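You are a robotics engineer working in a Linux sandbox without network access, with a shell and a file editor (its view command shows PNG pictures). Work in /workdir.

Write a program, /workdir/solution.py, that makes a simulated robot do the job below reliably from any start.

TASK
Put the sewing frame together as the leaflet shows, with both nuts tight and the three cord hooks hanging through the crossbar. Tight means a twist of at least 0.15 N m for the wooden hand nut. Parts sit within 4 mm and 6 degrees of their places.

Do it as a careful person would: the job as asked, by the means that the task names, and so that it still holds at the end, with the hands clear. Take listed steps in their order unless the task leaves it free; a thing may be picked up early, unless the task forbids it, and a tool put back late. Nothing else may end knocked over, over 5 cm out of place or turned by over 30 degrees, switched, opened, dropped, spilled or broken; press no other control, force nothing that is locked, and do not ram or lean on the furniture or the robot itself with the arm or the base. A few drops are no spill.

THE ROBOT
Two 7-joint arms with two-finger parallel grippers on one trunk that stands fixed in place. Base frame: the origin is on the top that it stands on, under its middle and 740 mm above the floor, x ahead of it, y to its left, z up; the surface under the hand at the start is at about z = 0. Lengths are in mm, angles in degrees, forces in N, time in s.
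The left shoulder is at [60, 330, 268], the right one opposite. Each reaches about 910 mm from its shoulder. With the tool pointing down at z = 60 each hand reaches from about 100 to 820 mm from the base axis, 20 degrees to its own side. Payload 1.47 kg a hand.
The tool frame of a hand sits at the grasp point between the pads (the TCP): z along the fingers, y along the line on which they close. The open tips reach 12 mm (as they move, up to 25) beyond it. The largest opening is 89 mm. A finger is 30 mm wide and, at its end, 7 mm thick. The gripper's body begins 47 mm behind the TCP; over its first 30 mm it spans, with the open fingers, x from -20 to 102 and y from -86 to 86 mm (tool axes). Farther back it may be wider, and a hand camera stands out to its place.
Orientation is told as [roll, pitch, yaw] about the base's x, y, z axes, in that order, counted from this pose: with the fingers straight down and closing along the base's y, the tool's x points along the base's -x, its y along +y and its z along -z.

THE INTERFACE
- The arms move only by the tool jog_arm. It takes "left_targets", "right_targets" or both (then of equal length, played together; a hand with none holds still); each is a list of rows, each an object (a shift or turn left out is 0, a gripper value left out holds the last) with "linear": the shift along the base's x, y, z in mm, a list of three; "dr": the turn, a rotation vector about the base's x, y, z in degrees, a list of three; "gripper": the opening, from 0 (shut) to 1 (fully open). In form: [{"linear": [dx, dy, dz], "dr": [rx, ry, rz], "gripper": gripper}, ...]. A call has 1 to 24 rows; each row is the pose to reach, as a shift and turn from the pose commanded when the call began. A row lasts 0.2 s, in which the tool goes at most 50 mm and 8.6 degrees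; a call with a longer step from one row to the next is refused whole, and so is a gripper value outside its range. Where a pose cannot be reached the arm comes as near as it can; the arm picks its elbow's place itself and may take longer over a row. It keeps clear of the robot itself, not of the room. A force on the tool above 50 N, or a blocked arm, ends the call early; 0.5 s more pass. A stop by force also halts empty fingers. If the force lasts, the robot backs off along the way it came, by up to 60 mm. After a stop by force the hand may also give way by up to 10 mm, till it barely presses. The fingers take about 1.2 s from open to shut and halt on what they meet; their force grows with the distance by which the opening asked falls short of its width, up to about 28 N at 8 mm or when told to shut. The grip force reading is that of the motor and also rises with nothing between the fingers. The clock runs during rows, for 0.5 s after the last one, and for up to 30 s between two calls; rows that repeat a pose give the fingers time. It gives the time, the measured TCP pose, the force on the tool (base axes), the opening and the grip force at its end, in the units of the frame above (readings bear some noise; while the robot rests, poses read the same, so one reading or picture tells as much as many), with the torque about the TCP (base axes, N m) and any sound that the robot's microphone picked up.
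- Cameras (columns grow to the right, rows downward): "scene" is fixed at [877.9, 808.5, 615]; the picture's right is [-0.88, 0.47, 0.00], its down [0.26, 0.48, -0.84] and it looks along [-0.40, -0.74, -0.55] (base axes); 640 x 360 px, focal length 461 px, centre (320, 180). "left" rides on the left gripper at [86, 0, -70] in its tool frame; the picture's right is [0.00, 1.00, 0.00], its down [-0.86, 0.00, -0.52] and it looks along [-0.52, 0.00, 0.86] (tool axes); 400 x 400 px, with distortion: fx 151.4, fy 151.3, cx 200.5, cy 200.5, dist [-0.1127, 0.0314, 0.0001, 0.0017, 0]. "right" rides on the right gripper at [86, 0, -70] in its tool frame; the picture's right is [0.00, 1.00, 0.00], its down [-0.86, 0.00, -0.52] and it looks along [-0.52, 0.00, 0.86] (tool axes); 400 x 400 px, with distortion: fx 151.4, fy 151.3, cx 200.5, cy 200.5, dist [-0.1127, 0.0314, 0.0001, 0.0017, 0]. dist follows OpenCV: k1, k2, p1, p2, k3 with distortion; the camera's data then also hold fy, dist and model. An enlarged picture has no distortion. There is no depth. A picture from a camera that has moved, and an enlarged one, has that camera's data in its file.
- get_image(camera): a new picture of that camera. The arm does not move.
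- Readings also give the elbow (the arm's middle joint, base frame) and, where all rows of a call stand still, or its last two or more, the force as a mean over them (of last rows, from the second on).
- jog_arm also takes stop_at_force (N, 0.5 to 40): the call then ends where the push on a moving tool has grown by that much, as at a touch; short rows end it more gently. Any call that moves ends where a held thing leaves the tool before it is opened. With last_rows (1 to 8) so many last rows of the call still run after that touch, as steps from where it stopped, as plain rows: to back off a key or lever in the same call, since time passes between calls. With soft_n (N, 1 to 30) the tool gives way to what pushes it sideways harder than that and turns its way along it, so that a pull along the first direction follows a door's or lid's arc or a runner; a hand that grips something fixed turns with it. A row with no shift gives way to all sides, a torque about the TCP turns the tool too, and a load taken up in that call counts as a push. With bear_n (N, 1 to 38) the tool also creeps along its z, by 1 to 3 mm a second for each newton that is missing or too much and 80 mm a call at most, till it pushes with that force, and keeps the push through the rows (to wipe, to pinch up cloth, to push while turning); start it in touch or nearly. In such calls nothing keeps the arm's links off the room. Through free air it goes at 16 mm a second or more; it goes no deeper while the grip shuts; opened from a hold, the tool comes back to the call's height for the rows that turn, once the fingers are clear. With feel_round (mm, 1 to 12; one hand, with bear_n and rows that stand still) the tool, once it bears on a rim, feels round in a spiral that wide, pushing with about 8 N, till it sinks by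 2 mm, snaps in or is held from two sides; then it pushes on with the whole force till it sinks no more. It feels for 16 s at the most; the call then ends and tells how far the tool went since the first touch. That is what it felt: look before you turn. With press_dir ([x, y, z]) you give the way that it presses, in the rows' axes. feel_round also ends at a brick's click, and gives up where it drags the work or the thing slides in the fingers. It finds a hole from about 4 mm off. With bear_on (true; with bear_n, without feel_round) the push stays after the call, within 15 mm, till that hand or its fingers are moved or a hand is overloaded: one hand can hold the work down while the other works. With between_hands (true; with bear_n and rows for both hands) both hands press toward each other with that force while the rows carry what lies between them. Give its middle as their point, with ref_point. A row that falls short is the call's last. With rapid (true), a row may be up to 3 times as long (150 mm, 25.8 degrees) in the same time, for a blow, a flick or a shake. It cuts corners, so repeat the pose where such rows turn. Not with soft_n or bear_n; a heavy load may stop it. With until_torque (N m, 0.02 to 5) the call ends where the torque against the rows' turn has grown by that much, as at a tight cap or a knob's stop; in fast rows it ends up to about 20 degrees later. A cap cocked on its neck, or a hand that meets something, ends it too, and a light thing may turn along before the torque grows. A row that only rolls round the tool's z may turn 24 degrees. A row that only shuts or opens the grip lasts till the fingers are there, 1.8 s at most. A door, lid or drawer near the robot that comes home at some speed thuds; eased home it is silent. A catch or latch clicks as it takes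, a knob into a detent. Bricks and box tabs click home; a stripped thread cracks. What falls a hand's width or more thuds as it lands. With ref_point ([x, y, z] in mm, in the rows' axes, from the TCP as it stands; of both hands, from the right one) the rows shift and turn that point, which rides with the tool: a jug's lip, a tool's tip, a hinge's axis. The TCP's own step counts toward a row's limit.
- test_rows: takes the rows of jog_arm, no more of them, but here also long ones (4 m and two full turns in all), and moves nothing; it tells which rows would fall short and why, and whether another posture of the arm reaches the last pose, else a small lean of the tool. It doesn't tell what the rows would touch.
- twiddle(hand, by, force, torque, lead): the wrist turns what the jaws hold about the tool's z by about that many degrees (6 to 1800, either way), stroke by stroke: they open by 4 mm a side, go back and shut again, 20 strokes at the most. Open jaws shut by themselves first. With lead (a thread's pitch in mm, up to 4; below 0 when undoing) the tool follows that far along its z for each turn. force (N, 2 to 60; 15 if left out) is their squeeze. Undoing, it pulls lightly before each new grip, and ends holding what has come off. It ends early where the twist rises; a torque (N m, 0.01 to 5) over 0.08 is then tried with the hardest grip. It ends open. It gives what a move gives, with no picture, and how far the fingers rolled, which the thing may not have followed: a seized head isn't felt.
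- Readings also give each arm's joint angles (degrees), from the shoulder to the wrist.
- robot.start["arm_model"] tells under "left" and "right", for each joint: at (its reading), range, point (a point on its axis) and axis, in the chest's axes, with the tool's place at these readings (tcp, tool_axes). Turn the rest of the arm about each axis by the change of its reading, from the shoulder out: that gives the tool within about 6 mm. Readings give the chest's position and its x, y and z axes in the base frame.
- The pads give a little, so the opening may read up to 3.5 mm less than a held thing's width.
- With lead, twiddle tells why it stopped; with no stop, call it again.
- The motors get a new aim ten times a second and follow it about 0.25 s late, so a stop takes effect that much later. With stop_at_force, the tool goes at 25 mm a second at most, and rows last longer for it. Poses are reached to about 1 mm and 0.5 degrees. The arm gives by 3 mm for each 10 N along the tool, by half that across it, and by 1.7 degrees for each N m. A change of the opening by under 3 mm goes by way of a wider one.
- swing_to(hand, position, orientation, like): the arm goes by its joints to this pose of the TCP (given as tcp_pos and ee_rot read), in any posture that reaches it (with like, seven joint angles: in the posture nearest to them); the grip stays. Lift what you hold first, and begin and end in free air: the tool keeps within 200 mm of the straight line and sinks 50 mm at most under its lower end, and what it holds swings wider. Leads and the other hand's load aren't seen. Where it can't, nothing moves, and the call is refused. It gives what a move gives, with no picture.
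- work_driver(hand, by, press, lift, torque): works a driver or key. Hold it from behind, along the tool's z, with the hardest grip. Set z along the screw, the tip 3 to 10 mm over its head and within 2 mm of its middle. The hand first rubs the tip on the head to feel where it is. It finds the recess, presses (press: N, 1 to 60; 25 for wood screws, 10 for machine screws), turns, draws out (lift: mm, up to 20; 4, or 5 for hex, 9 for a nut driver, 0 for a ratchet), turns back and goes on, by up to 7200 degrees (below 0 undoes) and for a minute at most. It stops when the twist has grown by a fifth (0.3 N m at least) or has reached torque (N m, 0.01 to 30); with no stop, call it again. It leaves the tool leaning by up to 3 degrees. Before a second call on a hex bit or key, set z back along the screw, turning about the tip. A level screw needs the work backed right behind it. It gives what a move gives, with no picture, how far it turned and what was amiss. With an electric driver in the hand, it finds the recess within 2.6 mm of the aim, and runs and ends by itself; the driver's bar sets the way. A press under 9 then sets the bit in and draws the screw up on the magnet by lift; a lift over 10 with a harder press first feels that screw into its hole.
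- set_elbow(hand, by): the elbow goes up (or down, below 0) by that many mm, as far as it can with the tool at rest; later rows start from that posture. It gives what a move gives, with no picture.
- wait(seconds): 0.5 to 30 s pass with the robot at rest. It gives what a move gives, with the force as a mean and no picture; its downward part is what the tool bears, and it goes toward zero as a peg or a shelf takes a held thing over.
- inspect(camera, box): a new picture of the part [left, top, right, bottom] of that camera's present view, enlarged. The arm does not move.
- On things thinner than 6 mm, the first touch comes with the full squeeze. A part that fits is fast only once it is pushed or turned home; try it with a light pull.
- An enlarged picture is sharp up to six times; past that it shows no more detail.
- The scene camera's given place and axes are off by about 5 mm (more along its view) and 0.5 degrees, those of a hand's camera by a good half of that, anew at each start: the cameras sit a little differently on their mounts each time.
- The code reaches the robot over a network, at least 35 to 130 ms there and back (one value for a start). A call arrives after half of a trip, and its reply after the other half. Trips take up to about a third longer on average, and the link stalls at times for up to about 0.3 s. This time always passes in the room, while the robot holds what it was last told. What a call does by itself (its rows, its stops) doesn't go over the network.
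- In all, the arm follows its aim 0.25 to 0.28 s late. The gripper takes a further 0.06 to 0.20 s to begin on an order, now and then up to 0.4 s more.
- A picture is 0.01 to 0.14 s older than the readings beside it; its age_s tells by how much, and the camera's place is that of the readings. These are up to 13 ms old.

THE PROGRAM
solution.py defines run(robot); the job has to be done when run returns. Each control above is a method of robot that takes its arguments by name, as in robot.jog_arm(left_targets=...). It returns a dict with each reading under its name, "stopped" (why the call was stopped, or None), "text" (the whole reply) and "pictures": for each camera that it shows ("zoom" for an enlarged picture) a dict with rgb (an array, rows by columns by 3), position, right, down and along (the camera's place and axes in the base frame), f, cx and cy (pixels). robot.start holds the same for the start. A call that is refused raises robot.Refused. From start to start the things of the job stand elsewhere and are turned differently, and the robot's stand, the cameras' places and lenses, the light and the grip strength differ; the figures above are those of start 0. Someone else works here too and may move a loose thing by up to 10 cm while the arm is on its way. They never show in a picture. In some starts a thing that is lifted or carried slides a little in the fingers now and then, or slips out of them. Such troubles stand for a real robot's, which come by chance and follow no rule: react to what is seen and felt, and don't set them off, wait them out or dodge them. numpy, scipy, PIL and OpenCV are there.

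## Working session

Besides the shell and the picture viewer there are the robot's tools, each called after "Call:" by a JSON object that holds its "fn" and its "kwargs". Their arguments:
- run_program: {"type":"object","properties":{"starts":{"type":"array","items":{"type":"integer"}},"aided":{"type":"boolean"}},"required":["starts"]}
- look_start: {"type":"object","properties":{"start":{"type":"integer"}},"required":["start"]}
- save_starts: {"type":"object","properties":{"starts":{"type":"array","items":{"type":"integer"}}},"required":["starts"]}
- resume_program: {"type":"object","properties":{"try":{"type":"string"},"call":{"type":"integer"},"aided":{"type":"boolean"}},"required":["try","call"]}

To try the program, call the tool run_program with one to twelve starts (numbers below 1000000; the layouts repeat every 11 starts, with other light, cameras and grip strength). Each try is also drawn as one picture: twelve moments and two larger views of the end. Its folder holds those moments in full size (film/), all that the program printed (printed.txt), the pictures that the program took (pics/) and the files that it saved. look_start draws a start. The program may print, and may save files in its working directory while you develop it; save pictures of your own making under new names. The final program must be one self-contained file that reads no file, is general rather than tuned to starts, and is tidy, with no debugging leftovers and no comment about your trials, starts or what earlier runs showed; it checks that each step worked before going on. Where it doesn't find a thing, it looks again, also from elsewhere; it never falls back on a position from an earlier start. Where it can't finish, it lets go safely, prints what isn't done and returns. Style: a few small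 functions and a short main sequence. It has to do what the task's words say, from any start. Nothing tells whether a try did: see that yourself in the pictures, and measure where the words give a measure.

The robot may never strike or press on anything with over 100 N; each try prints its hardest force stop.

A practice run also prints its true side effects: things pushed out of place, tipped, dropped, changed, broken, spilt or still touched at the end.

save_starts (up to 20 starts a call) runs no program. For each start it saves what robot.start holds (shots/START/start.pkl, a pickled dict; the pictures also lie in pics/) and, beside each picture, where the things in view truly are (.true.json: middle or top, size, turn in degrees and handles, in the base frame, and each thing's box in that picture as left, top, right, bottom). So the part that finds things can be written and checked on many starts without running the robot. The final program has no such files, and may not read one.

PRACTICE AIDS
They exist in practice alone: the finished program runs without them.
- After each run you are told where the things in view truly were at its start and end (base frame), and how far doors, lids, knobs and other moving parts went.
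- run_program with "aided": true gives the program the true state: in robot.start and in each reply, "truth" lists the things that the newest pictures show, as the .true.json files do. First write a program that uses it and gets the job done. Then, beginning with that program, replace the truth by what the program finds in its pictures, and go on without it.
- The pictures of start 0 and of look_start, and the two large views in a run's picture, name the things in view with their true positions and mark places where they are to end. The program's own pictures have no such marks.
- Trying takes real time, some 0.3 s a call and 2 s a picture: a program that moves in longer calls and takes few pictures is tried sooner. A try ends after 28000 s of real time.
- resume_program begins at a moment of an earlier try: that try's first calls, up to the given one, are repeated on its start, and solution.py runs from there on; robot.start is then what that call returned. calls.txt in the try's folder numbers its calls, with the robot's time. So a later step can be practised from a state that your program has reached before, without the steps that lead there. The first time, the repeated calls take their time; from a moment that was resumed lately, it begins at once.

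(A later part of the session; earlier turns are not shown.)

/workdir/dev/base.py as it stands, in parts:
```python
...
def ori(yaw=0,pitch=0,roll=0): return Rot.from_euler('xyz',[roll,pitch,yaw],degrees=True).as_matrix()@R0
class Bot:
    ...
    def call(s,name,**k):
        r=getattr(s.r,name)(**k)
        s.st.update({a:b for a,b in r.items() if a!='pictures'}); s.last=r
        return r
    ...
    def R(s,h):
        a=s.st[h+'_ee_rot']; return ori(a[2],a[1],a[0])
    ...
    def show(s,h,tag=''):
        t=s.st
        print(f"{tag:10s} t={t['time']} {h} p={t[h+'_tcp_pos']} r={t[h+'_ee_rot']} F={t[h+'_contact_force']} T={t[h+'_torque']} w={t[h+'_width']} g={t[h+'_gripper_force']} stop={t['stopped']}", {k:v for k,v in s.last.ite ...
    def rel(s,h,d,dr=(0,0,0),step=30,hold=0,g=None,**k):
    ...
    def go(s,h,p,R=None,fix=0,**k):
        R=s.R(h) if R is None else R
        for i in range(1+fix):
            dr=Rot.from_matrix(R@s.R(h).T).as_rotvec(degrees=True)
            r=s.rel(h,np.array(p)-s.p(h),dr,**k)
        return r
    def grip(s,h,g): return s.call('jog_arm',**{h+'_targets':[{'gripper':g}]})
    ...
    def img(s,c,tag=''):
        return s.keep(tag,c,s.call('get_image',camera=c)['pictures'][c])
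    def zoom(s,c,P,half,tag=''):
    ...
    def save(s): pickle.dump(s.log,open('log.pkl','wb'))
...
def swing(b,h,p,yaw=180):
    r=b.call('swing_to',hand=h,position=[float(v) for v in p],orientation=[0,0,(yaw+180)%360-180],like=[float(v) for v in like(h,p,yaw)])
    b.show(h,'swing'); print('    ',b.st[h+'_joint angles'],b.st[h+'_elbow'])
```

Call:
{"fn": "run_program", "kwargs": {"starts": [0]}}

```text
start 0: the program ran to its end; ended at 47 s after 37 calls; force stops 0; side effects: none; picture: runs/004_start0/film.png
truly, at the start (base frame, mm): upright middle [388.0, -158.0, 121.0], turned 90.0 degrees; upright middle [388.0, -78.0, 121.0], turned 90.0 degrees; collar middle [513.0, -158.0, 18.0], turned 90.0 degrees; collar middle [513.0, -78.0, 18.0], turned 90.0 degrees; crossbar middle [538.0, 127.0, 27.0], turned 90.0 degrees; cord hook middle [353.0, 327.0, 57.0], turned 90.0 degrees; cord hook middle [353.0, 372.0, 57.0], turned 90.0 degrees; cord hook middle [353.0, 417.0, 57.0], turned 90.0 degrees; fence strip middle [538.0, 372.0, 23.0], turned 90.0 degrees; wooden hand nut middle [453.0, 332.0, 20.0], turned 90.0 degrees; wooden hand nut middle [453.0, 412.0, 20.0], turned 90.0 degrees; frame bed middle [398.0, 127.0, 30.0], turned 90.0 degrees; green work board middle [448.0, 127.0, 38.0], turned 90.0 degrees; leaflet middle [180.0, 4.0, 133.0], turned 90.0 degrees
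truly, at the end (base frame, mm): upright middle [388.0, -158.0, 121.0], turned 90.0 degrees; upright middle [388.0, -78.0, 121.0], turned 90.0 degrees; collar middle [513.0, -158.0, 18.0], turned 90.0 degrees; collar middle [513.0, -78.0, 18.0], turned 90.0 degrees; crossbar middle [538.0, 127.0, 27.0], turned 90.0 degrees; cord hook middle [353.0, 327.0, 57.0], turned 90.0 degrees; cord hook middle [353.0, 372.0, 57.0], turned 90.0 degrees; cord hook middle [353.0, 417.0, 57.0], turned 90.0 degrees; fence strip middle [538.0, 372.0, 23.0], turned 90.0 degrees; wooden hand nut middle [453.0, 332.0, 20.0], turned 90.0 degrees; wooden hand nut middle [453.0, 412.0, 20.0], turned 90.0 degrees; green work board middle [448.0, 127.0, 38.0], turned 90.0 degrees; frame bed middle [398.0, 127.0, 30.0], turned 90.0 degrees; leaflet middle [180.0, 4.0, 133.0], turned 90.0 degrees
 {}
     [15.2, -5.9, 12.5, 128.4, 1.4, 57.4, -63.3] [79.3, 311.3, 565.5]
   real go 2.19 sim 18.5
   real zoom 0.84 sim 18.5
           t=21.8 left p=[437.7, 125.7, 200.4] r=[-0.1, 0.3, -179.9] F=[0.8, 0.6, 0.0] T=[0.03, 0.01, 0.02] w=88.8 g=0.1 stop=None {}
     [11.0, -6.3, 17.0, 128.3, 2.0, 57.5, 26.9] [74.0, 312.2, 564.3]
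   real go 2.11 sim 21.8
           t=24.9 left p=[439.0, 127.9, 199.1] r=[0.3, -0.1, -90.9] F=[-0.6, -0.1, 0.1] T=[0.01, 0.01, 0.02] w=88.8 g=0.1 stop=None {}
     [6.2, -6.3, 21.3, 128.5, 2.6, 57.1, 115.1] [73.8, 308.4, 561.7]
   real go 2.45 sim 24.9
   real zoom 1.16 sim 24.9
           t=28.1 left p=[437.9, 125.2, 299.0] r=[0.2, 0.1, 179.9] F=[-0.1, 0.8, 0.9] T=[-0.03, 0.03, -0.01] w=88.8 g=0.2 stop=None {}
     [12.5, -10.0, 14.6, 115.7, 2.8, 73.9, 26.1] [57.1, 317.0, 565.4]
   real go 2.26 sim 28.1
   real zoom 0.92 sim 28.1
           t=30.2 left p=[538.6, 129.1, 179.5] r=[-0.3, 0.0, 179.9] F=[-0.6, 0.3, -0.5] T=[-0.01, 0.02, 0.04] w=88.8 g=0.1 stop=None {}
     [10.9, 12.3, 12.9, 110.2, -3.6, 58.0, 25.3] [169.9, 296.1, 540.4]
   real go 2.07 sim 30.2
   real zoom 0.82 sim 30.2
           t=32.8 left p=[538.9, 372.4, 132.6] r=[-0.1, 0.0, 179.9] F=[0.5, 0.1, 0.3] T=[-0.04, -0.05, -0.02] w=88.8 g=0.1 stop=None {}
     [-6.1, 9.0, 1.1, 122.8, -0.4, 48.3, -4.8] [156.7, 338.0, 548.0]
   real go 2.37 sim 32.8
   real zoom 0.77 sim 32.8
   real zoom 0.58 sim 32.8
           t=35.5 left p=[436.5, 370.3, 360.4] r=[-0.2, 0.0, 179.9] F=[-0.2, 0.2, -0.4] T=[0.0, 0.02, 0.0] w=88.8 g=0.1 stop=None {}
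     [-6.3, -19.0, 0.2, 114.4, -0.1, 84.6, -6.1] [16.9, 322.7, 561.1]
   real go 1.58 sim 35.5
           t=37.6 right p=[385.7, -118.6, 340.6] r=[0.1, 0.0, -180.0] F=[0.6, -0.2, 0.4] T=[0.0, -0.01, -0.02] w=88.7 g=0.1 stop=None {}
     [11.6, -18.5, 17.8, 116.2, 5.6, 81.6, 27.7] [13.1, -321.2, 563.3]
   real go 1.77 sim 37.6
   real zoom 0.68 sim 37.6
           t=39.7 right p=[543.3, -118.2, 300.6] r=[0.0, 0.0, -180.0] F=[-0.1, -1.0, 0.0] T=[-0.01, 0.01, -0.03] w=88.7 g=0.0 stop=None {}
     [9.0, 9.9, 16.3, 93.3, -2.9, 77.2, 25.7] [155.7, -297.4, 549.2]
   real go 1.31 sim 39.7
   real zoom 0.7 sim 39.7
   real zoom 0.47 sim 39.7
           t=41.7 right p=[540.0, -117.6, 148.3] r=[0.0, 0.0, -180.0] F=[0.1, 0.5, 0.0] T=[-0.02, -0.02, -0.01] w=88.7 g=0.0 stop=None {}
     [9.6, 15.7, 15.4, 111.4, -5.2, 53.6, 27.5] [184.5, -297.1, 536.9]
   real go 1.18 sim 41.7
   real zoom 0.84 sim 41.7
   real zoom 0.47 sim 41.7
   real wait5 2.98 sim 47.4
```

```bash
cd /workdir; cut -c1-120 runs/004_start0/printed.txt
```

```text
   real go 0.95 sim 1.2
   real go 1.26 sim 2.3
swing      t=5.9 right p=[400.0, -300.0, 359.9] r=[0.1, 0.0, -179.9] F=[-0.3, 0.4, 0.2] T=[-0.02, 0.01, 0.03] w=88.7 g=0
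     [4.5, -26.1, 0.4, 120.3, 0.1, 85.8, 4.8] [-23.7, -335.4, 553.1]
   real swing 3.04 sim 5.9
swing      t=9.5 left p=[399.9, 330.1, 360.0] r=[0.0, -0.1, -179.8] F=[0.0, 1.2, -0.1] T=[-0.02, -0.01, 0.0] w=88.8 g=0.
     [0.0, -26.3, -0.1, 120.4, 0.0, 86.0, 0.2] [-23.5, 330.5, 556.1]
   real swing 3.16 sim 9.5
time: 9.5
left_tcp_pos: [399.9, 330.1, 360.0]
left_ee_rot: [0.0, -0.1, -179.8]
left_contact_force: [0.0, 1.2, -0.1]
left_torque: [-0.02, -0.01, 0.0]
left_width: 88.8
left_gripper_force: 0.2
left_joint angles: [0.0, -26.3, -0.1, 120.4, 0.0, 86.0, 0.2]
left_elbow: [-23.5, 330.5, 556.1]
right_tcp_pos: [400.0, -300.0, 359.7]
right_ee_rot: [0.0, 0.0, -180.0]
right_contact_force: [-0.3, -0.3, 0.0]
right_torque: [-0.01, 0.01, 0.01]
right_width: 88.7
right_gripper_force: 0.0
right_joint angles: [4.5, -26.1, 0.4, 120.3, 0.1, 85.8, 4.9]
right_elbow: [-23.7, -335.4, 553.1]
chest position: [0.2, 0.1, 267.9]
chest axes: [[1.0, 0.0, 0.0], [0.0, 1.0, 0.0], [0.0, 0.0, 1.0]]
   real img 0.97 sim 9.5
   real img 0.54 sim 9.5
   real img 0.55 sim 9.5
           t=11.8 left p=[438.2, 240.2, 201.4] r=[0.0, -0.2, -179.9] F=[-0.4, -0.1, -0.1] T=[-0.01, 0.0, -0.02] w=88.8 g
     [4.3, -13.8, 8.6, 135.7, 2.4, 58.0, 11.4] [38.7, 324.2, 566.6]
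   real go 1.43 sim 11.8
   real img 0.81 sim 11.8
           t=13.4 left p=[436.3, 237.7, 110.0] r=[0.1, 0.1, 179.6] F=[0.6, 0.3, 0.5] T=[0.03, 0.0, -0.03] w=88.8 g=0.1 s
     [4.4, -4.9, 9.4, 143.8, 1.3, 40.9, 12.4] [83.5, 319.5, 565.7]
   real go 1.15 sim 13.4
   real zoom 0.77 sim 13.4
   real zoom 0.49 sim 13.4
   real zoom 0.48 sim 13.4
           t=15.3 left p=[439.0, 126.5, 200.9] r=[-0.2, 0.1, -179.7] F=[0.3, -0.2, 0.0] T=[-0.02, -0.01, -0.03] w=88.8 g
     [10.7, -6.0, 17.2, 127.9, 1.8, 57.8, 27.1] [74.5, 311.5, 563.1]
   real go 1.22 sim 15.3
   real zoom 0.88 sim 15.3
           t=18.5 left p=[438.4, 128.7, 197.8] r=[0.0, -0.1, 89.8] F=[0.0, 0.3, -0.4] T=[0.01, 0.0, 0.02] w=88.8 g=0.1 s
     [15.2, -5.9, 12.5, 128.4, 1.4, 57.4, -63.3] [79.3, 311.3, 565.5]
   real go 2.19 sim 18.5
   real zoom 0.84 sim 18.5
           t=21.8 left p=[437.7, 125.7, 200.4] r=[-0.1, 0.3, -179.9] F=[0.8, 0.6, 0.0] T=[0.03, 0.01, 0.02] w=88.8 g=0.1
     [11.0, -6.3, 17.0, 128.3, 2.0, 57.5, 26.9] [74.0, 312.2, 564.3]
   real go 2.11 sim 21.8
           t=24.9 left p=[439.0, 127.9, 199.1] r=[0.3, -0.1, -90.9] F=[-0.6, -0.1, 0.1] T=[0.01, 0.01, 0.02] w=88.8 g=0.
     [6.2, -6.3, 21.3, 128.5, 2.6, 57.1, 115.1] [73.8, 308.4, 561.7]
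   real go 2.45 sim 24.9
   real zoom 1.16 sim 24.9
           t=28.1 left p=[437.9, 125.2, 299.0] r=[0.2, 0.1, 179.9] F=[-0.1, 0.8, 0.9] T=[-0.03, 0.03, -0.01] w=88.8 g=0.
     [12.5, -10.0, 14.6, 115.7, 2.8, 73.9, 26.1] [57.1, 317.0, 565.4]
   real go 2.26 sim 28.1
   real zoom 0.92 sim 28.1
           t=30.2 left p=[538.6, 129.1, 179.5] r=[-0.3, 0.0, 179.9] F=[-0.6, 0.3, -0.5] T=[-0.01, 0.02, 0.04] w=88.8 g=0
     [10.9, 12.3, 12.9, 110.2, -3.6, 58.0, 25.3] [169.9, 296.1, 540.4]
   real go 2.07 sim 30.2
   real zoom 0.82 sim 30.2
           t=32.8 left p=[538.9, 372.4, 132.6] r=[-0.1, 0.0, 179.9] F=[0.5, 0.1, 0.3] T=[-0.04, -0.05, -0.02] w=88.8 g=0
     [-6.1, 9.0, 1.1, 122.8, -0.4, 48.3, -4.8] [156.7, 338.0, 548.0]
   real go 2.37 sim 32.8
   real zoom 0.77 sim 32.8
   real zoom 0.58 sim 32.8
           t=35.5 left p=[436.5, 370.3, 360.4] r=[-0.2, 0.0, 179.9] F=[-0.2, 0.2, -0.4] T=[0.0, 0.02, 0.0] w=88.8 g=0.1 
     [-6.3, -19.0, 0.2, 114.4, -0.1, 84.6, -6.1] [16.9, 322.7, 561.1]
   real go 1.58 sim 35.5
           t=37.6 right p=[385.7, -118.6, 340.6] r=[0.1, 0.0, -180.0] F=[0.6, -0.2, 0.4] T=[0.0, -0.01, -0.02] w=88.7 g=
     [11.6, -18.5, 17.8, 116.2, 5.6, 81.6, 27.7] [13.1, -321.2, 563.3]
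   real go 1.77 sim 37.6
   real zoom 0.68 sim 37.6
           t=39.7 right p=[543.3, -118.2, 300.6] r=[0.0, 0.0, -180.0] F=[-0.1, -1.0, 0.0] T=[-0.01, 0.01, -0.03] w=88.7 
     [9.0, 9.9, 16.3, 93.3, -2.9, 77.2, 25.7] [155.7, -297.4, 549.2]
   real go 1.31 sim 39.7
   real zoom 0.7 sim 39.7
   real zoom 0.47 sim 39.7
           t=41.7 right p=[540.0, -117.6, 148.3] r=[0.0, 0.0, -180.0] F=[0.1, 0.5, 0.0] T=[-0.02, -0.02, -0.01] w=88.7 g
     [9.6, 15.7, 15.4, 111.4, -5.2, 53.6, 27.5] [184.5, -297.1, 536.9]
   real go 1.18 sim 41.7
   real zoom 0.84 sim 41.7
   real zoom 0.47 sim 41.7
   real wait5 2.98 sim 47.4
```

```bash
cd /workdir; cat > dev/an.py <<'EOF'
import sys; sys.path.insert(0,'/workdir/dev')
from base import *
def load(r): 
    import glob
    return pickle.load(open(glob.glob(f'/workdir/runs/{r:03d}_*/log.pkl')[0],'rb'))
def sheet(ims,n,name,size=None):
    ims=[np.ascontiguousarray(i[...,::-1]) for i in ims]
    if size: ims=[cv2.resize(i,(size,size*i.shape[0]//i.shape[1]),interpolation=cv2.INTER_AREA) for i in ims]
    H=max(i.shape[0] for i in ims);W=max(i.shape[1] for i in ims)
    ims=[np.pad(i,((0,H-i.shape[0]),(0,W-i.shape[1]),(0,0))) for i in ims]
    while len(ims)%n: ims.append(ims[0]*0)
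    cv2.imwrite(f'/workdir/v/{name}.png',np.vstack([np.hstack(ims[i:i+n]) for i in range(0,len(ims),n)]))
EOF
python3 -c "
from dev.an import *
L=load(4)
for e in L:
    h=e['hand'];q=e['pic']
    if h=='scene': continue
    st=e['st'];a=st[h+'_ee_rot'];R=ori(a[2],a[1],a[0]);p=np.array(st[h+'_tcp_pos'])
    M=np.array([q['right'],q['down'],q['along']])
    print(e['tag'],h,R.T@(q['position']-p),np.round((M@R).ravel()*1000),q['f'],q['cx'],q['cy'],q.get('box'))
sheet([e['pic']['rgb'] for e in L if e['hand']!='scene'][:16],4,'a')
"
```

```text
top left [ 85.58  -0.2  -69.75] [  -0. 1000.   -0. -857.   -0. -516. -516.    0.  857.] 151.4 200.5 200.5 None
top right [ 85.4  -0.1 -69.3] [   1. 1000.   -1. -856.    1. -516. -516.    1.  856.] 151.4 200.5 200.5 None
w left [ 85.76  -0.45 -70.2 ] [   1. 1000.   -1. -857.    0. -516. -516.    1.  857.] 151.4 200.5 200.5 None
m+ left [ 85.72  -0.38 -70.05] [   1. 1000.    0. -856.    1. -516. -516.    0.  856.] 1032.2 210.6 175.6 [170, 175, 228, 233]
g+ left [ 85.72  -0.38 -70.15] [   1. 1000.    0. -857.    1. -516. -516.    0.  857.] 754.1 -32.4 184.2 [207, 165, 284, 242]
hook left [ 85.72  -0.38 -70.15] [   1. 1000.    0. -857.    1. -516. -516.    0.  857.] 749.1 562.2 -135.9 [97, 228, 168, 299]
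bed left [ 85.72  -0.4  -70.05] [   0. 1000.    0. -856.    1. -517. -517.   -0.  856.] 278.1 202.2 234.0 [101, 86, 299, 283]
bed left [ 86.08   0.2  -70.15] [   1. 1000.    0. -856.    1. -517. -517.    0.  856.] 260.1 178.9 255.1 [107, 68, 317, 277]
bed left [ 87.17  -0.6  -70.06] [   1. 1000.   -1. -856.    0. -516. -516.    1.  856.] 263.6 227.0 251.9 [84, 71, 291, 278]
bed left [ 85.62  -0.41 -69.75] [   2. 1000.    0. -856.    2. -517. -517.    1.  856.] 378.1 205.2 299.8 [125, 91, 273, 238]
bar left [ 85.3   -0.52 -70.1 ] [   1. 1000.    0. -856.    1. -516. -516.    0.  856.] 276.8 198.1 253.9 [103, 76, 301, 274]
strip left [ 85.6   -0.57 -69.4 ] [   2. 1000.    1. -856.    2. -517. -517.    0.  856.] 397.1 202.2 230.3 [128, 118, 272, 262]
hooks left [ 85.6   -0.67 -69.4 ] [   2. 1000.    1. -856.    2. -517. -517.    0.  856.] 694.2 201.1 -201.3 [161, 244, 240, 322]
up right [ 85.4   -0.08 -69.7 ] [   1. 1000.    1. -856.    1. -517. -517.    0.  856.] 535.8 204.7 349.0 [146, 108, 253, 214]
up right [ 85.3  -0.3 -69.7] [   1. 1000.   -0. -856.    1. -516. -516.    1.  856.] 572.3 202.8 51.7 [150, 187, 250, 288]
up right [ 85.4  -0.3 -69.6] [   1. 1000.   -0. -857.    1. -516. -516.    1.  857.] 1242.0 394.0 -343.9 [156, 242, 200, 287]
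collars right [ 85.2   0.  -69.4] [   1. 1000.   -1. -856.    0. -516. -516.    2.  856.] 674.0 200.3 216.1 [157, 153, 244, 241]
up right [ 85.2   0.  -69.4] [   1. 1000.   -1. -856.    0. -516. -516.    2.  856.] 826.5 203.9 -167.4 [166, 231, 234, 299]
```

View /workdir/v/a.png

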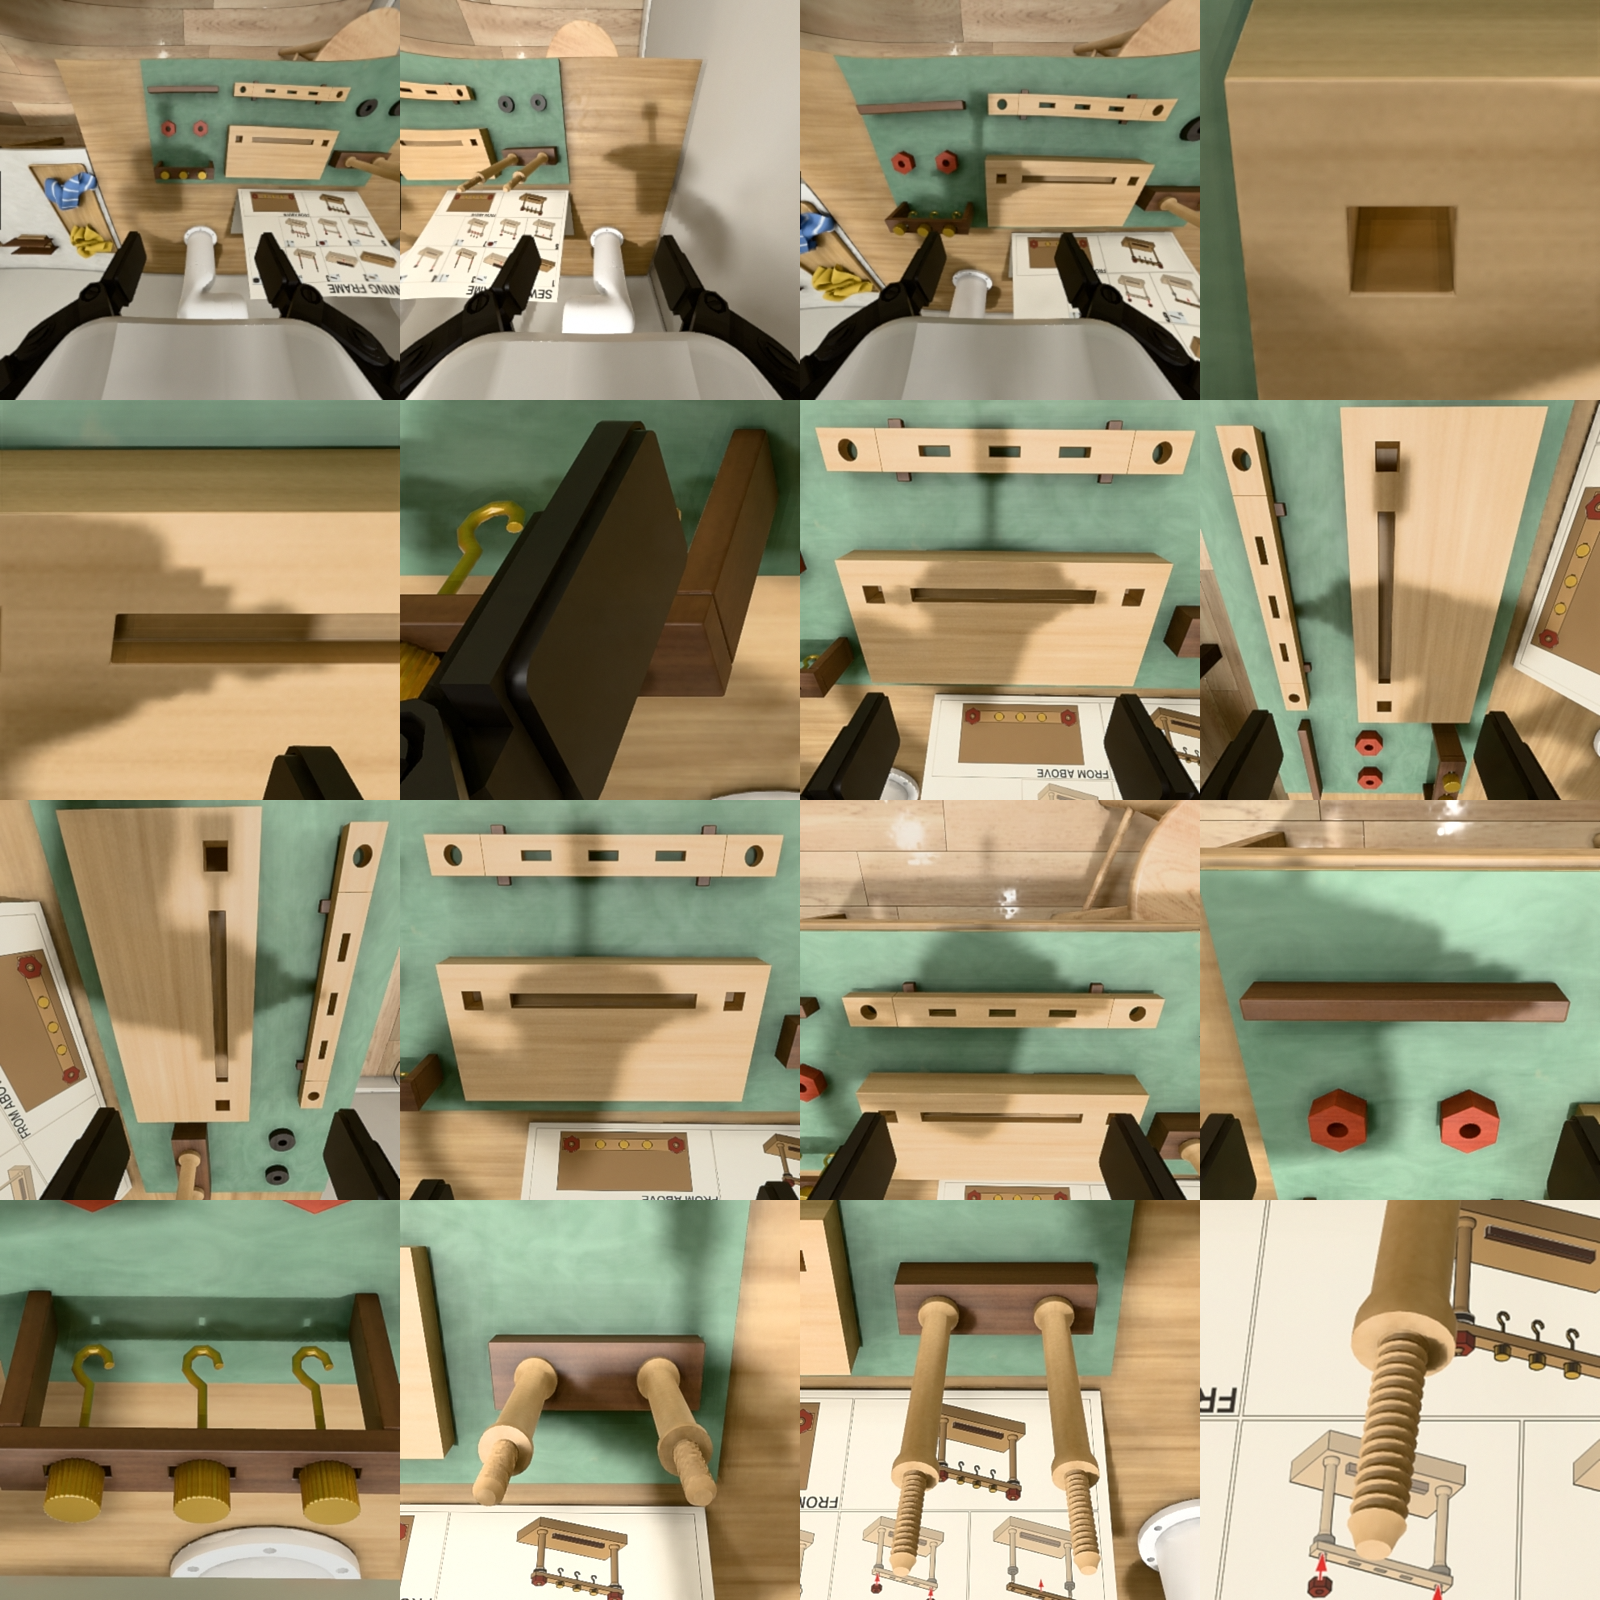

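```bash
cd /workdir; cat > dev/fit0.py <<'EOF'
from an import *
from scipy.optimize import least_squares
from scipy.ndimage import map_coordinates, gaussian_filter1d
def cam(q,fix):
    M=np.array([q['right'],q['down'],q['along']]); U,_,V=np.linalg.svd(M); M=U@V
    return q['position']+M.T@fix[:3], Rot.from_rotvec(fix[3:6],degrees=True).as_matrix()@M
def proj(q,X,fix):
    C,M=cam(q,fix); v=(X-C)@M.T; x=v[:,:2]/v[:,2:]
    if 'dist' in q:
        k1,k2,p1,p2,k3=q['dist']; r2=(x*x).sum(1,keepdims=True); a,b=x[:,:1],x[:,1:]
        x=x*(1+k1*r2+k2*r2*r2)+np.hstack([2*p1*a*b+p2*(r2+2*a*a),p1*(r2+2*b*b)+2*p2*a*b])
    return x*q['f']*(1+(fix[6] if len(fix)>6 else 0))+[q['cx']-.5,q['cy']-.5]
def seg(a,b,n):
    a,b=np.array(a,float),np.array(b,float); t=np.linspace(.08,.92,n)[:,None]
    return np.hstack([a+(b-a)*t,np.tile((b-a)/np.linalg.norm(b-a),(n,1))])
def rect(cx,cy,sx,sy,z,nx,ny):
    P=[(cx-sx/2,cy-sy/2,z),(cx+sx/2,cy-sy/2,z),(cx+sx/2,cy+sy/2,z),(cx-sx/2,cy+sy/2,z)]
    return np.vstack([seg(P[i],P[(i+1)%4],[nx,ny][i%2]) for i in range(4)])
def circ(cx,cy,r,z,n=36,a0=0,a1=360):
    a=np.radians(np.linspace(a0,a1,n,endpoint=False)); return np.c_[cx+r*np.cos(a),cy+r*np.sin(a),z+0*a,-np.sin(a),np.cos(a),0*a]
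def edges(q,S,fix,band):
    u=proj(q,S[:,:3],fix); t=proj(q,S[:,:3]+.1*S[:,3:],fix)-u; t/=np.linalg.norm(t,axis=1,keepdims=True); n=np.c_[-t[:,1],t[:,0]]
    s=np.arange(-band-2,band+2.01,.25); im=q['rgb'].astype(np.float32)
    prof=0
    for k in(-1,0,1):
        P=u[:,None]+n[:,None]*s[None,:,None]+k*t[:,None]
        prof=prof+np.stack([map_coordinates(im[...,c],[P[...,1],P[...,0]],order=1) for c in range(3)],-1)/3
    g=np.linalg.norm(gaussian_filter1d(prof,3,axis=1,order=1),axis=2)*4
    g[:,:8]=0;g[:,-8:]=0
    i=(g*np.exp(-.5*(s/band)**2*.5)).argmax(1); H,W=im.shape[:2]
    ok=(g[np.arange(len(i)),i]>4)&(u[:,0]>band+3)&(u[:,0]<W-band-4)&(u[:,1]>band+3)&(u[:,1]<H-band-4)
    return u+n*s[i][:,None],n,ok
def solve(items,p0,bands=(10,6,3,2),prior=None):
    p=np.array(p0,float)
    for band in bands:
        E=[edges(q,*m(p),band) for q,m in items]
        def res(p):
            o=[]
            for (q,m),(e,n,ok) in zip(items,E):
                S,fix=m(p); o.append((((proj(q,S[:,:3],fix)-e)*n).sum(1))[ok])
            if prior is not None: o.append(prior(p))
            return np.concatenate(o)
        r=least_squares(res,p,loss='cauchy',f_scale=max(.4,band/5)); p=r.x
    print('rms',np.sqrt(np.mean(r.fun**2)).round(2),'med',np.median(abs(r.fun)).round(2),len(r.fun))
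    return p
def draw(q,S,fix,k=2):
    im=cv2.resize(q['rgb'],None,fx=k,fy=k,interpolation=cv2.INTER_CUBIC)
    for u in proj(q,S[:,:3],fix):
        if np.all(abs(u)<3000): cv2.circle(im,(int((u[0]+.5)*k*16-8),int((u[1]+.5)*k*16-8)),16,(0,0,255),-1,cv2.LINE_AA,4)
    return im
EOF
cat > dev/m1.py <<'EOF'
from fit0 import *
L=load(4)
V=[e['pic'] for e in L if e['tag'] in('bed','m+','g+')]
def bed(p):
    x,y,mx,my,ms,gx,gl,gw=p[6:14]
    return np.vstack([rect(x,y,130,274,48,20,40),rect(x+mx,y+my,ms,ms,48,8,8),rect(x+mx,y-my,ms,ms,48,8,8),rect(x+gx,y,gw,gl,48,4,40)]),p[:6]
p=solve([(q,bed) for q in V],[0]*6+[398,127,40,115,17,40,160,13.5],bands=(14,10,6,3,2,1.5))
print(p); fixL=p[:6]
ims=[draw(q,*bed(p),1) for q in V]
def bar(p):
    x,y,hy,hr,sy,sl,sw=p
    return np.vstack([rect(x,y,26,262,34,6,40),circ(x,y+hy,hr,34),circ(x,y-hy,hr,34)]+[rect(x,y+k*sy,sw,sl,34,4,10) for k in(-1,0,1)]),fixL
V=[e['pic'] for e in L if e['tag'] in('bed','bar')]
p=solve([(q,bar) for q in V],[538,127,115,7,50,23,9],bands=(6,3,2,1.5)); print(p)
ims+=[draw(q,*bar(p),1) for q in V[-2:]]
sheet(ims,4,'a')
np.save('/workdir/dev/fixL.npy',fixL)
EOF
cd dev; python3 m1.py
```

```text
rms 0.28 med 0.02 1180
[  0.49  -3.35  -1.76  -0.02   0.21   0.23 397.69 127.27  35.1  112.06  16.42  41.48 159.1    0.  ]
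rms 0.23 med 0.24 1240
[537.69 127.28 112.1    6.65  50.03  22.36   6.58]
```

View /workdir/v/a.png

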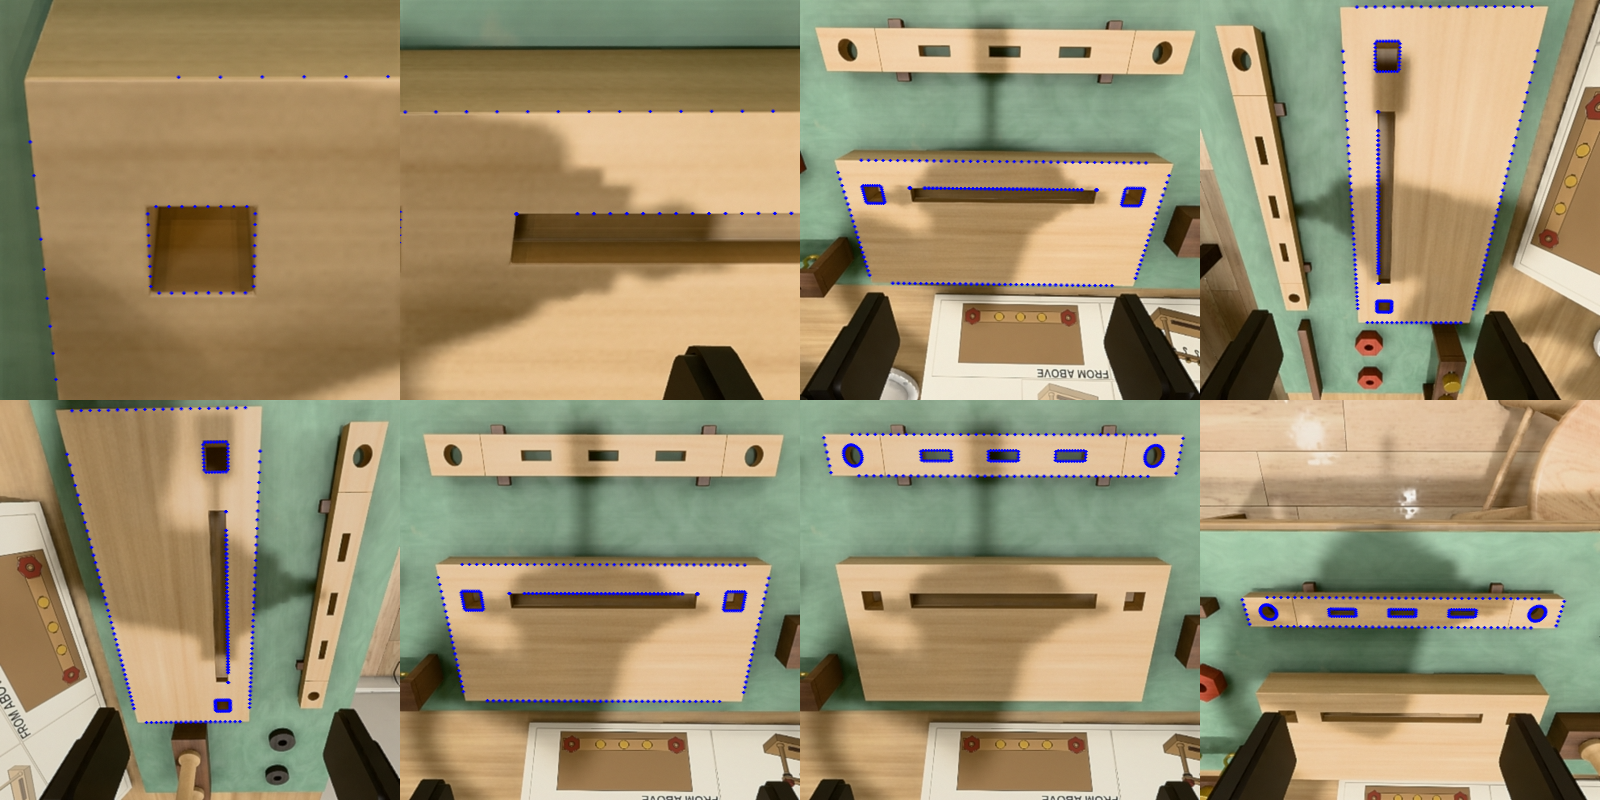

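```bash
cd /workdir/dev; cat > m2.py <<'EOF'
from fit0 import *
L=load(4)
V=[e['pic'] for e in L if e['tag'] in('bed','m+','g+')]
def bed(p):
    x,y,mx,my,ms,gx,gl,gw=p[6:14]
    return np.vstack([rect(x,y,130,274,48,20,40),rect(x+mx,y+my,ms,ms,48,8,8),rect(x+mx,y-my,ms,ms,48,8,8),rect(x+gx,y,gw,gl,48,4,40)]),p[:6]
p=solve([(q,bed) for q in V],[.5,-3.3,-1.7,0,.2,.2]+[397.7,127.3,35,112,16.4,35,159,13],bands=(3,2,1.5))
print(p); fixL=p[:6]
def ortho(q,fix,o,e1,e2,w,h,k=6):
    a,b=np.meshgrid(np.arange(w*k)/k,np.arange(h*k)/k)
    X=np.array(o)+a.reshape(-1,1)*e1+b.reshape(-1,1)*np.array(e2)
    u=proj(q,X,fix).reshape(h*k,w*k,2).astype(np.float32)
    im=cv2.remap(q['rgb'],u[...,0],u[...,1],cv2.INTER_CUBIC)
    for i in range(0,w,10): im[:8,i*k]=255; im[::4,i*k]=255
    for i in range(0,h,10): im[i*k,:8]=255; im[i*k,::4]=255
    return im
q=[e['pic'] for e in L if e['tag']=='hooks'][0]
ims=[ortho(q,fixL,[352.7,372.3-30,92],[0,1,0],[0,0,-1],60,80,7)]
q=[e['pic'] for e in L if e['tag']=='strip'][0]
def hexa(x,y,af,z,a0):
    P=[(x+af/3**.5*np.cos(a),y+af/3**.5*np.sin(a),z) for a in np.radians(a0+60*np.arange(6))]
    return np.vstack([seg(P[i],P[(i+1)%6],8) for i in range(6)])
def nut(p): return np.vstack([hexa(p[0],p[1],p[2],28,0),circ(p[0],p[1],p[3],28)]),fixL
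print('nut',solve([(q,nut)],[452.7,332.3,34,6.3],bands=(4,2)))
def strip(p): return rect(p[0],p[1],p[2],p[3],34,5,30),fixL
print('strip',solve([(q,strip)],[537.7,372.3,12,158],bands=(4,2)))
U=[e['pic'] for e in L if e['tag']=='up']; qc=[e['pic'] for e in L if e['tag']=='collars'][0]
def col(p): return np.vstack([circ(512.7,y,r,23) for y in(-157.7,-77.7) for r in p[6:8]]),p[:6]
def stand(p): return rect(387.7,-117.7,p[8],p[9],p[10],10,20),p[:6]
p=solve([(qc,col)],[0]*6+[18,6.5,44,124,40],bands=(25,14,10,4,2),prior=lambda p:np.r_[p[:3]/30,p[3:6]*3]); print(p)
fixR=p[:6]
ims+=[ortho(U[2],fixR,[387.7,-77.7-30,235],[0,1,0],[0,0,-1],60,80,7),ortho(U[1],fixR,[387.7,-77.7-30,235],[0,1,0],[0,0,-1],60,80,7),ortho(U[3],fixR,[387.7,-77.7-30,92],[0,1,0],[0,0,-1],60,80,7)]
sheet(ims,4,'a')
EOF
python3 m2.py
```

```text
rms 0.28 med 0.02 1181
[  0.51  -3.36  -1.79  -0.01   0.21   0.25 397.69 127.26  35.1  112.06  16.43  35.04 159.27  12.91]
rms 0.25 med 0.03 84
nut [452.65 332.37  33.84   6.31]
rms 0.14 med 0.02 70
strip [537.84 372.3   11.49 156.74]
rms 0.26 med 0.06 150
[  2.16  -4.63   3.55  -0.05  -0.14  -0.05  17.95   6.47  44.   124.    40.  ]
```

View /workdir/v/a.png

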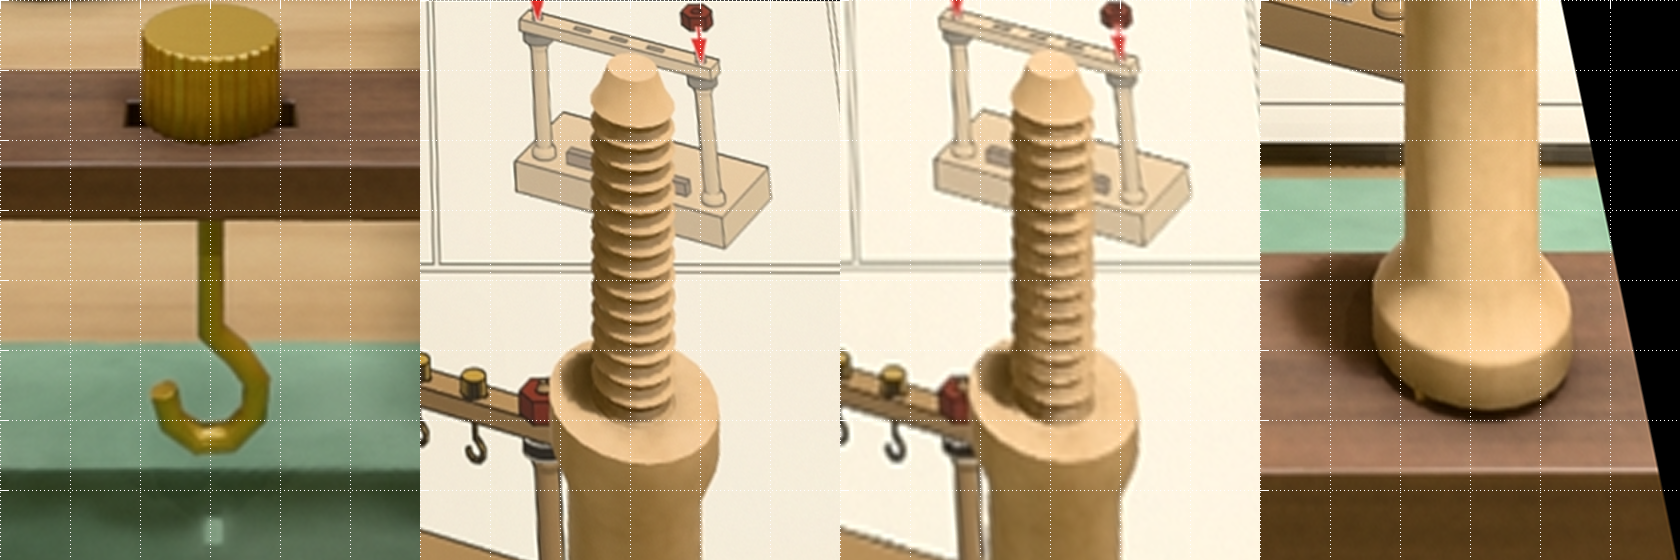

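```bash
cd /workdir; cat > dev/e3.py <<'EOF'
def run(robot):
    b=Bot(robot); L,Rr='left','right'
    b.go(L,b.p(L)+[0,0,80]); b.go(Rr,b.p(Rr)+[0,0,80])
    swing(b,Rr,[400,-300,360]); swing(b,L,[400,330,360])
    rng=np.random.default_rng(0)
    def err(T,R): return np.r_[b.p(L)-T,Rot.from_matrix(b.R(L)@R.T).as_rotvec(degrees=True)]
    R=ori(90); T=np.array([433.,127,140])
    b.go(L,T,R,hold=3); print('go',err(T,R))
    for hold in (0,3,8):
        for i in range(3):
            d=rng.normal(size=3)*6; T=T+d
            b.rel(L,d,hold=hold); print('rel hold',hold,err(T,R),b.st['time'])
    for i in range(3):
        T=T+rng.normal(size=3)*6
        for k in range(4):
            b.go(L,T,R,hold=1); print('fix',k,err(T,R),b.st['time'])
    for i in range(4):
        T=T+rng.normal(size=3)*4
        b.call('swing_to',hand=L,position=T.tolist(),orientation=[0,0,90],like=b.st['left_joint angles']); print('swing',err(T,R),b.st['time'])
        for k in range(2):
            T=T+[0,0,-5]; b.rel(L,[0,0,-5],step=1); print('  down',err(T,R),b.st['time'])
    for i in range(4):
        T=T+[0,0,-5]; b.rel(L,[0,0,-5],step=5,stop_at_force=3); print('  down saf',err(T,R),b.st['time'])
    b.go(L,[537.7,372.3,140],R,g=0.4); b.go(L,[538.2,371.8,60],R,fix=1); b.show(L,'above')
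    b.img(L,'above')
    b.go(L,[538.2,371.8,47],R,fix=1); b.show(L,'at')
    b.grip(L,0); b.show(L,'grip'); print(b.last['text'])
    b.rel(L,[0,0,70]); b.show(L,'lift')
    b.img(L,'held'); b.zoom(L,b.p(L)+[0,-30,-15],70,'held'); b.zoom('scene',b.p(L)+[0,0,-15],60,'held')
    b.go(L,[433.2,126.8,100],R,fix=1); b.go(L,[433.2,126.8,86],R,fix=3); b.show(L,'hover')
    b.img(L,'hover'); b.zoom('scene',b.p(L)+[0,0,-15],60,'held')
    b.rel(L,[0,0,-16],step=2,stop_at_force=4); b.show(L,'down'); print(b.last['text'])
    b.call('jog_arm',left_targets=[{}]*3,bear_n=10,feel_round=3); b.show(L,'feel'); print(b.last['text'])
    b.zoom('scene',b.p(L)+[0,0,-15],60,'held')
    b.grip(L,0.4); b.rel(L,[0,0,60]); b.zoom('scene',[433,127,50],60,'held'); b.img(L,'end')
    b.save()
EOF
cat dev/base.py dev/e3.py > solution.py
```

```text
(no output)
```

Call:
{"fn": "run_program", "kwargs": {"starts": [0]}}

```text
start 0: the program ran to its end; ended at 96 s after 68 calls; force stops 0; side effects: none; picture: runs/005_start0/film.png
truly, at the start (base frame, mm): upright middle [388.0, -158.0, 121.0], turned 90.0 degrees; upright middle [388.0, -78.0, 121.0], turned 90.0 degrees; collar middle [513.0, -158.0, 18.0], turned 90.0 degrees; collar middle [513.0, -78.0, 18.0], turned 90.0 degrees; crossbar middle [538.0, 127.0, 27.0], turned 90.0 degrees; cord hook middle [353.0, 327.0, 57.0], turned 90.0 degrees; cord hook middle [353.0, 372.0, 57.0], turned 90.0 degrees; cord hook middle [353.0, 417.0, 57.0], turned 90.0 degrees; fence strip middle [538.0, 372.0, 23.0], turned 90.0 degrees; wooden hand nut middle [453.0, 332.0, 20.0], turned 90.0 degrees; wooden hand nut middle [453.0, 412.0, 20.0], turned 90.0 degrees; frame bed middle [398.0, 127.0, 30.0], turned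 90.0 degrees; green work board middle [448.0, 127.0, 38.0], turned 90.0 degrees; leaflet middle [180.0, 4.0, 133.0], turned 90.0 degrees
truly, at the end (base frame, mm): upright middle [388.0, -158.0, 121.0], turned 90.0 degrees; upright middle [388.0, -78.0, 121.0], turned 90.0 degrees; collar middle [513.0, -158.0, 18.0], turned 90.0 degrees; collar middle [513.0, -78.0, 18.0], turned 90.0 degrees; crossbar middle [538.0, 127.0, 27.0], turned 90.0 degrees; cord hook middle [353.0, 327.0, 57.0], turned 90.0 degrees; cord hook middle [353.0, 372.0, 57.0], turned 90.0 degrees; cord hook middle [353.0, 417.0, 57.0], turned 90.0 degrees; fence strip middle [435.0, 128.0, 50.0], turned 90.0 degrees; wooden hand nut middle [453.0, 332.0, 20.0], turned 90.0 degrees; wooden hand nut middle [453.0, 412.0, 20.0], turned 90.0 degrees; frame bed middle [400.0, 127.0, 30.0], turned 90.0 degrees; green work board middle [448.0, 127.0, 38.0], turned 90.0 degrees; leaflet middle [180.0, 4.0, 133.0], turned 90.0 degrees
.0], [0.0, 1.0, 0.0], [0.0, 0.0, 1.0]]
lift       t=65.6 left p=[536.3, 372.8, 118.9] r=[0.1, 0.1, 89.7] F=[0.1, 0.4, -0.1] T=[0.01, -0.02, 0.0] w=12.1 g=27.6 stop=None {}
hover      t=73.5 left p=[432.9, 126.2, 86.1] r=[0.1, 0.1, 90.1] F=[-0.6, -1.0, -0.7] T=[0.02, -0.01, 0.0] w=12.1 g=27.8 stop=None {}
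down       t=75.6 left p=[433.4, 127.1, 74.5] r=[0.0, 0.1, 90.1] F=[-0.7, 0.6, 0.4] T=[-0.02, -0.01, 0.01] w=12.1 g=27.4 stop=stopped in row 7 (left hand): the force on the tool changed by as much as was asked; the commanded pose now lies on the row's line, as far along as the tool got {}
time: 75.6
left_tcp_pos: [433.4, 127.1, 74.5]
left_ee_rot: [0.0, 0.1, 90.1]
left_contact_force: [-0.7, 0.6, 0.4]
left_torque: [-0.02, -0.01, 0.01]
left_width: 12.1
left_gripper_force: 27.4
left_joint angles: [19.7, 6.5, 8.7, 137.6, -1.5, 35.9, -60.3]
left_elbow: [136.7, 291.8, 552.8]
right_tcp_pos: [400.0, -300.1, 359.7]
right_ee_rot: [0.0, 0.0, -180.0]
right_contact_force: [0.5, -0.4, -1.0]
right_torque: [0.0, 0.02, 0.04]
right_width: 88.7
right_gripper_force: 0.1
right_joint angles: [4.5, -26.1, 0.4, 120.3, 0.1, 85.8, 4.9]
right_elbow: [-23.7, -335.4, 553.1]
left joints allow a turn about the tool's z of: [120.0, -240.0]
chest position: [0.2, 0.1, 267.9]
chest axes: [[1.0, 0.0, 0.0], [0.0, 1.0, 0.0], [0.0, 0.0, 1.0]]
stopped in row 7 (left hand): the force on the tool changed by as much as was asked; the commanded pose now lies on the row's line, as far along as the tool got
feel       t=92.9 left p=[435.7, 127.7, 73.6] r=[0.2, -0.2, 90.2] F=[-7.6, 4.8, 16.2] T=[0.19, 0.21, -0.21] w=12.1 g=27.7 stop=None {}
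time: 92.9
left_tcp_pos: [435.7, 127.7, 73.6]
left_ee_rot: [0.2, -0.2, 90.2]
left_contact_force: [-7.6, 4.8, 16.2]
left_mean force: [-1.13, -0.11, 7.8]
left_torque: [0.19, 0.21, -0.21]
left_width: 12.1
left_gripper_force: 27.7
left_joint angles: [19.2, 7.1, 9.0, 136.9, -2.1, 36.4, -59.9]
left_elbow: [140.8, 293.6, 555.5]
right_tcp_pos: [399.9, -300.1, 359.8]
right_ee_rot: [0.0, 0.0, -180.0]
right_contact_force: [-0.1, -0.5, -0.4]
right_mean force: [0.05, 0.04, 0.03]
right_torque: [0.01, 0.0, -0.01]
right_width: 88.7
right_gripper_force: 0.1
right_joint angles: [4.5, -26.1, 0.4, 120.3, 0.1, 85.8, 4.9]
right_elbow: [-23.7, -335.4, 553.1]
left joints allow a turn about the tool's z of: [120.0, -240.0]
the left tool went since the first touch: [2.3, 0.6, -0.7]
chest position: [0.2, 0.1, 267.9]
chest axes: [[1.0, 0.0, 0.0002], [0.0, 1.0, 0.0001], [-0.0002, -0.0001, 1.0]]
```

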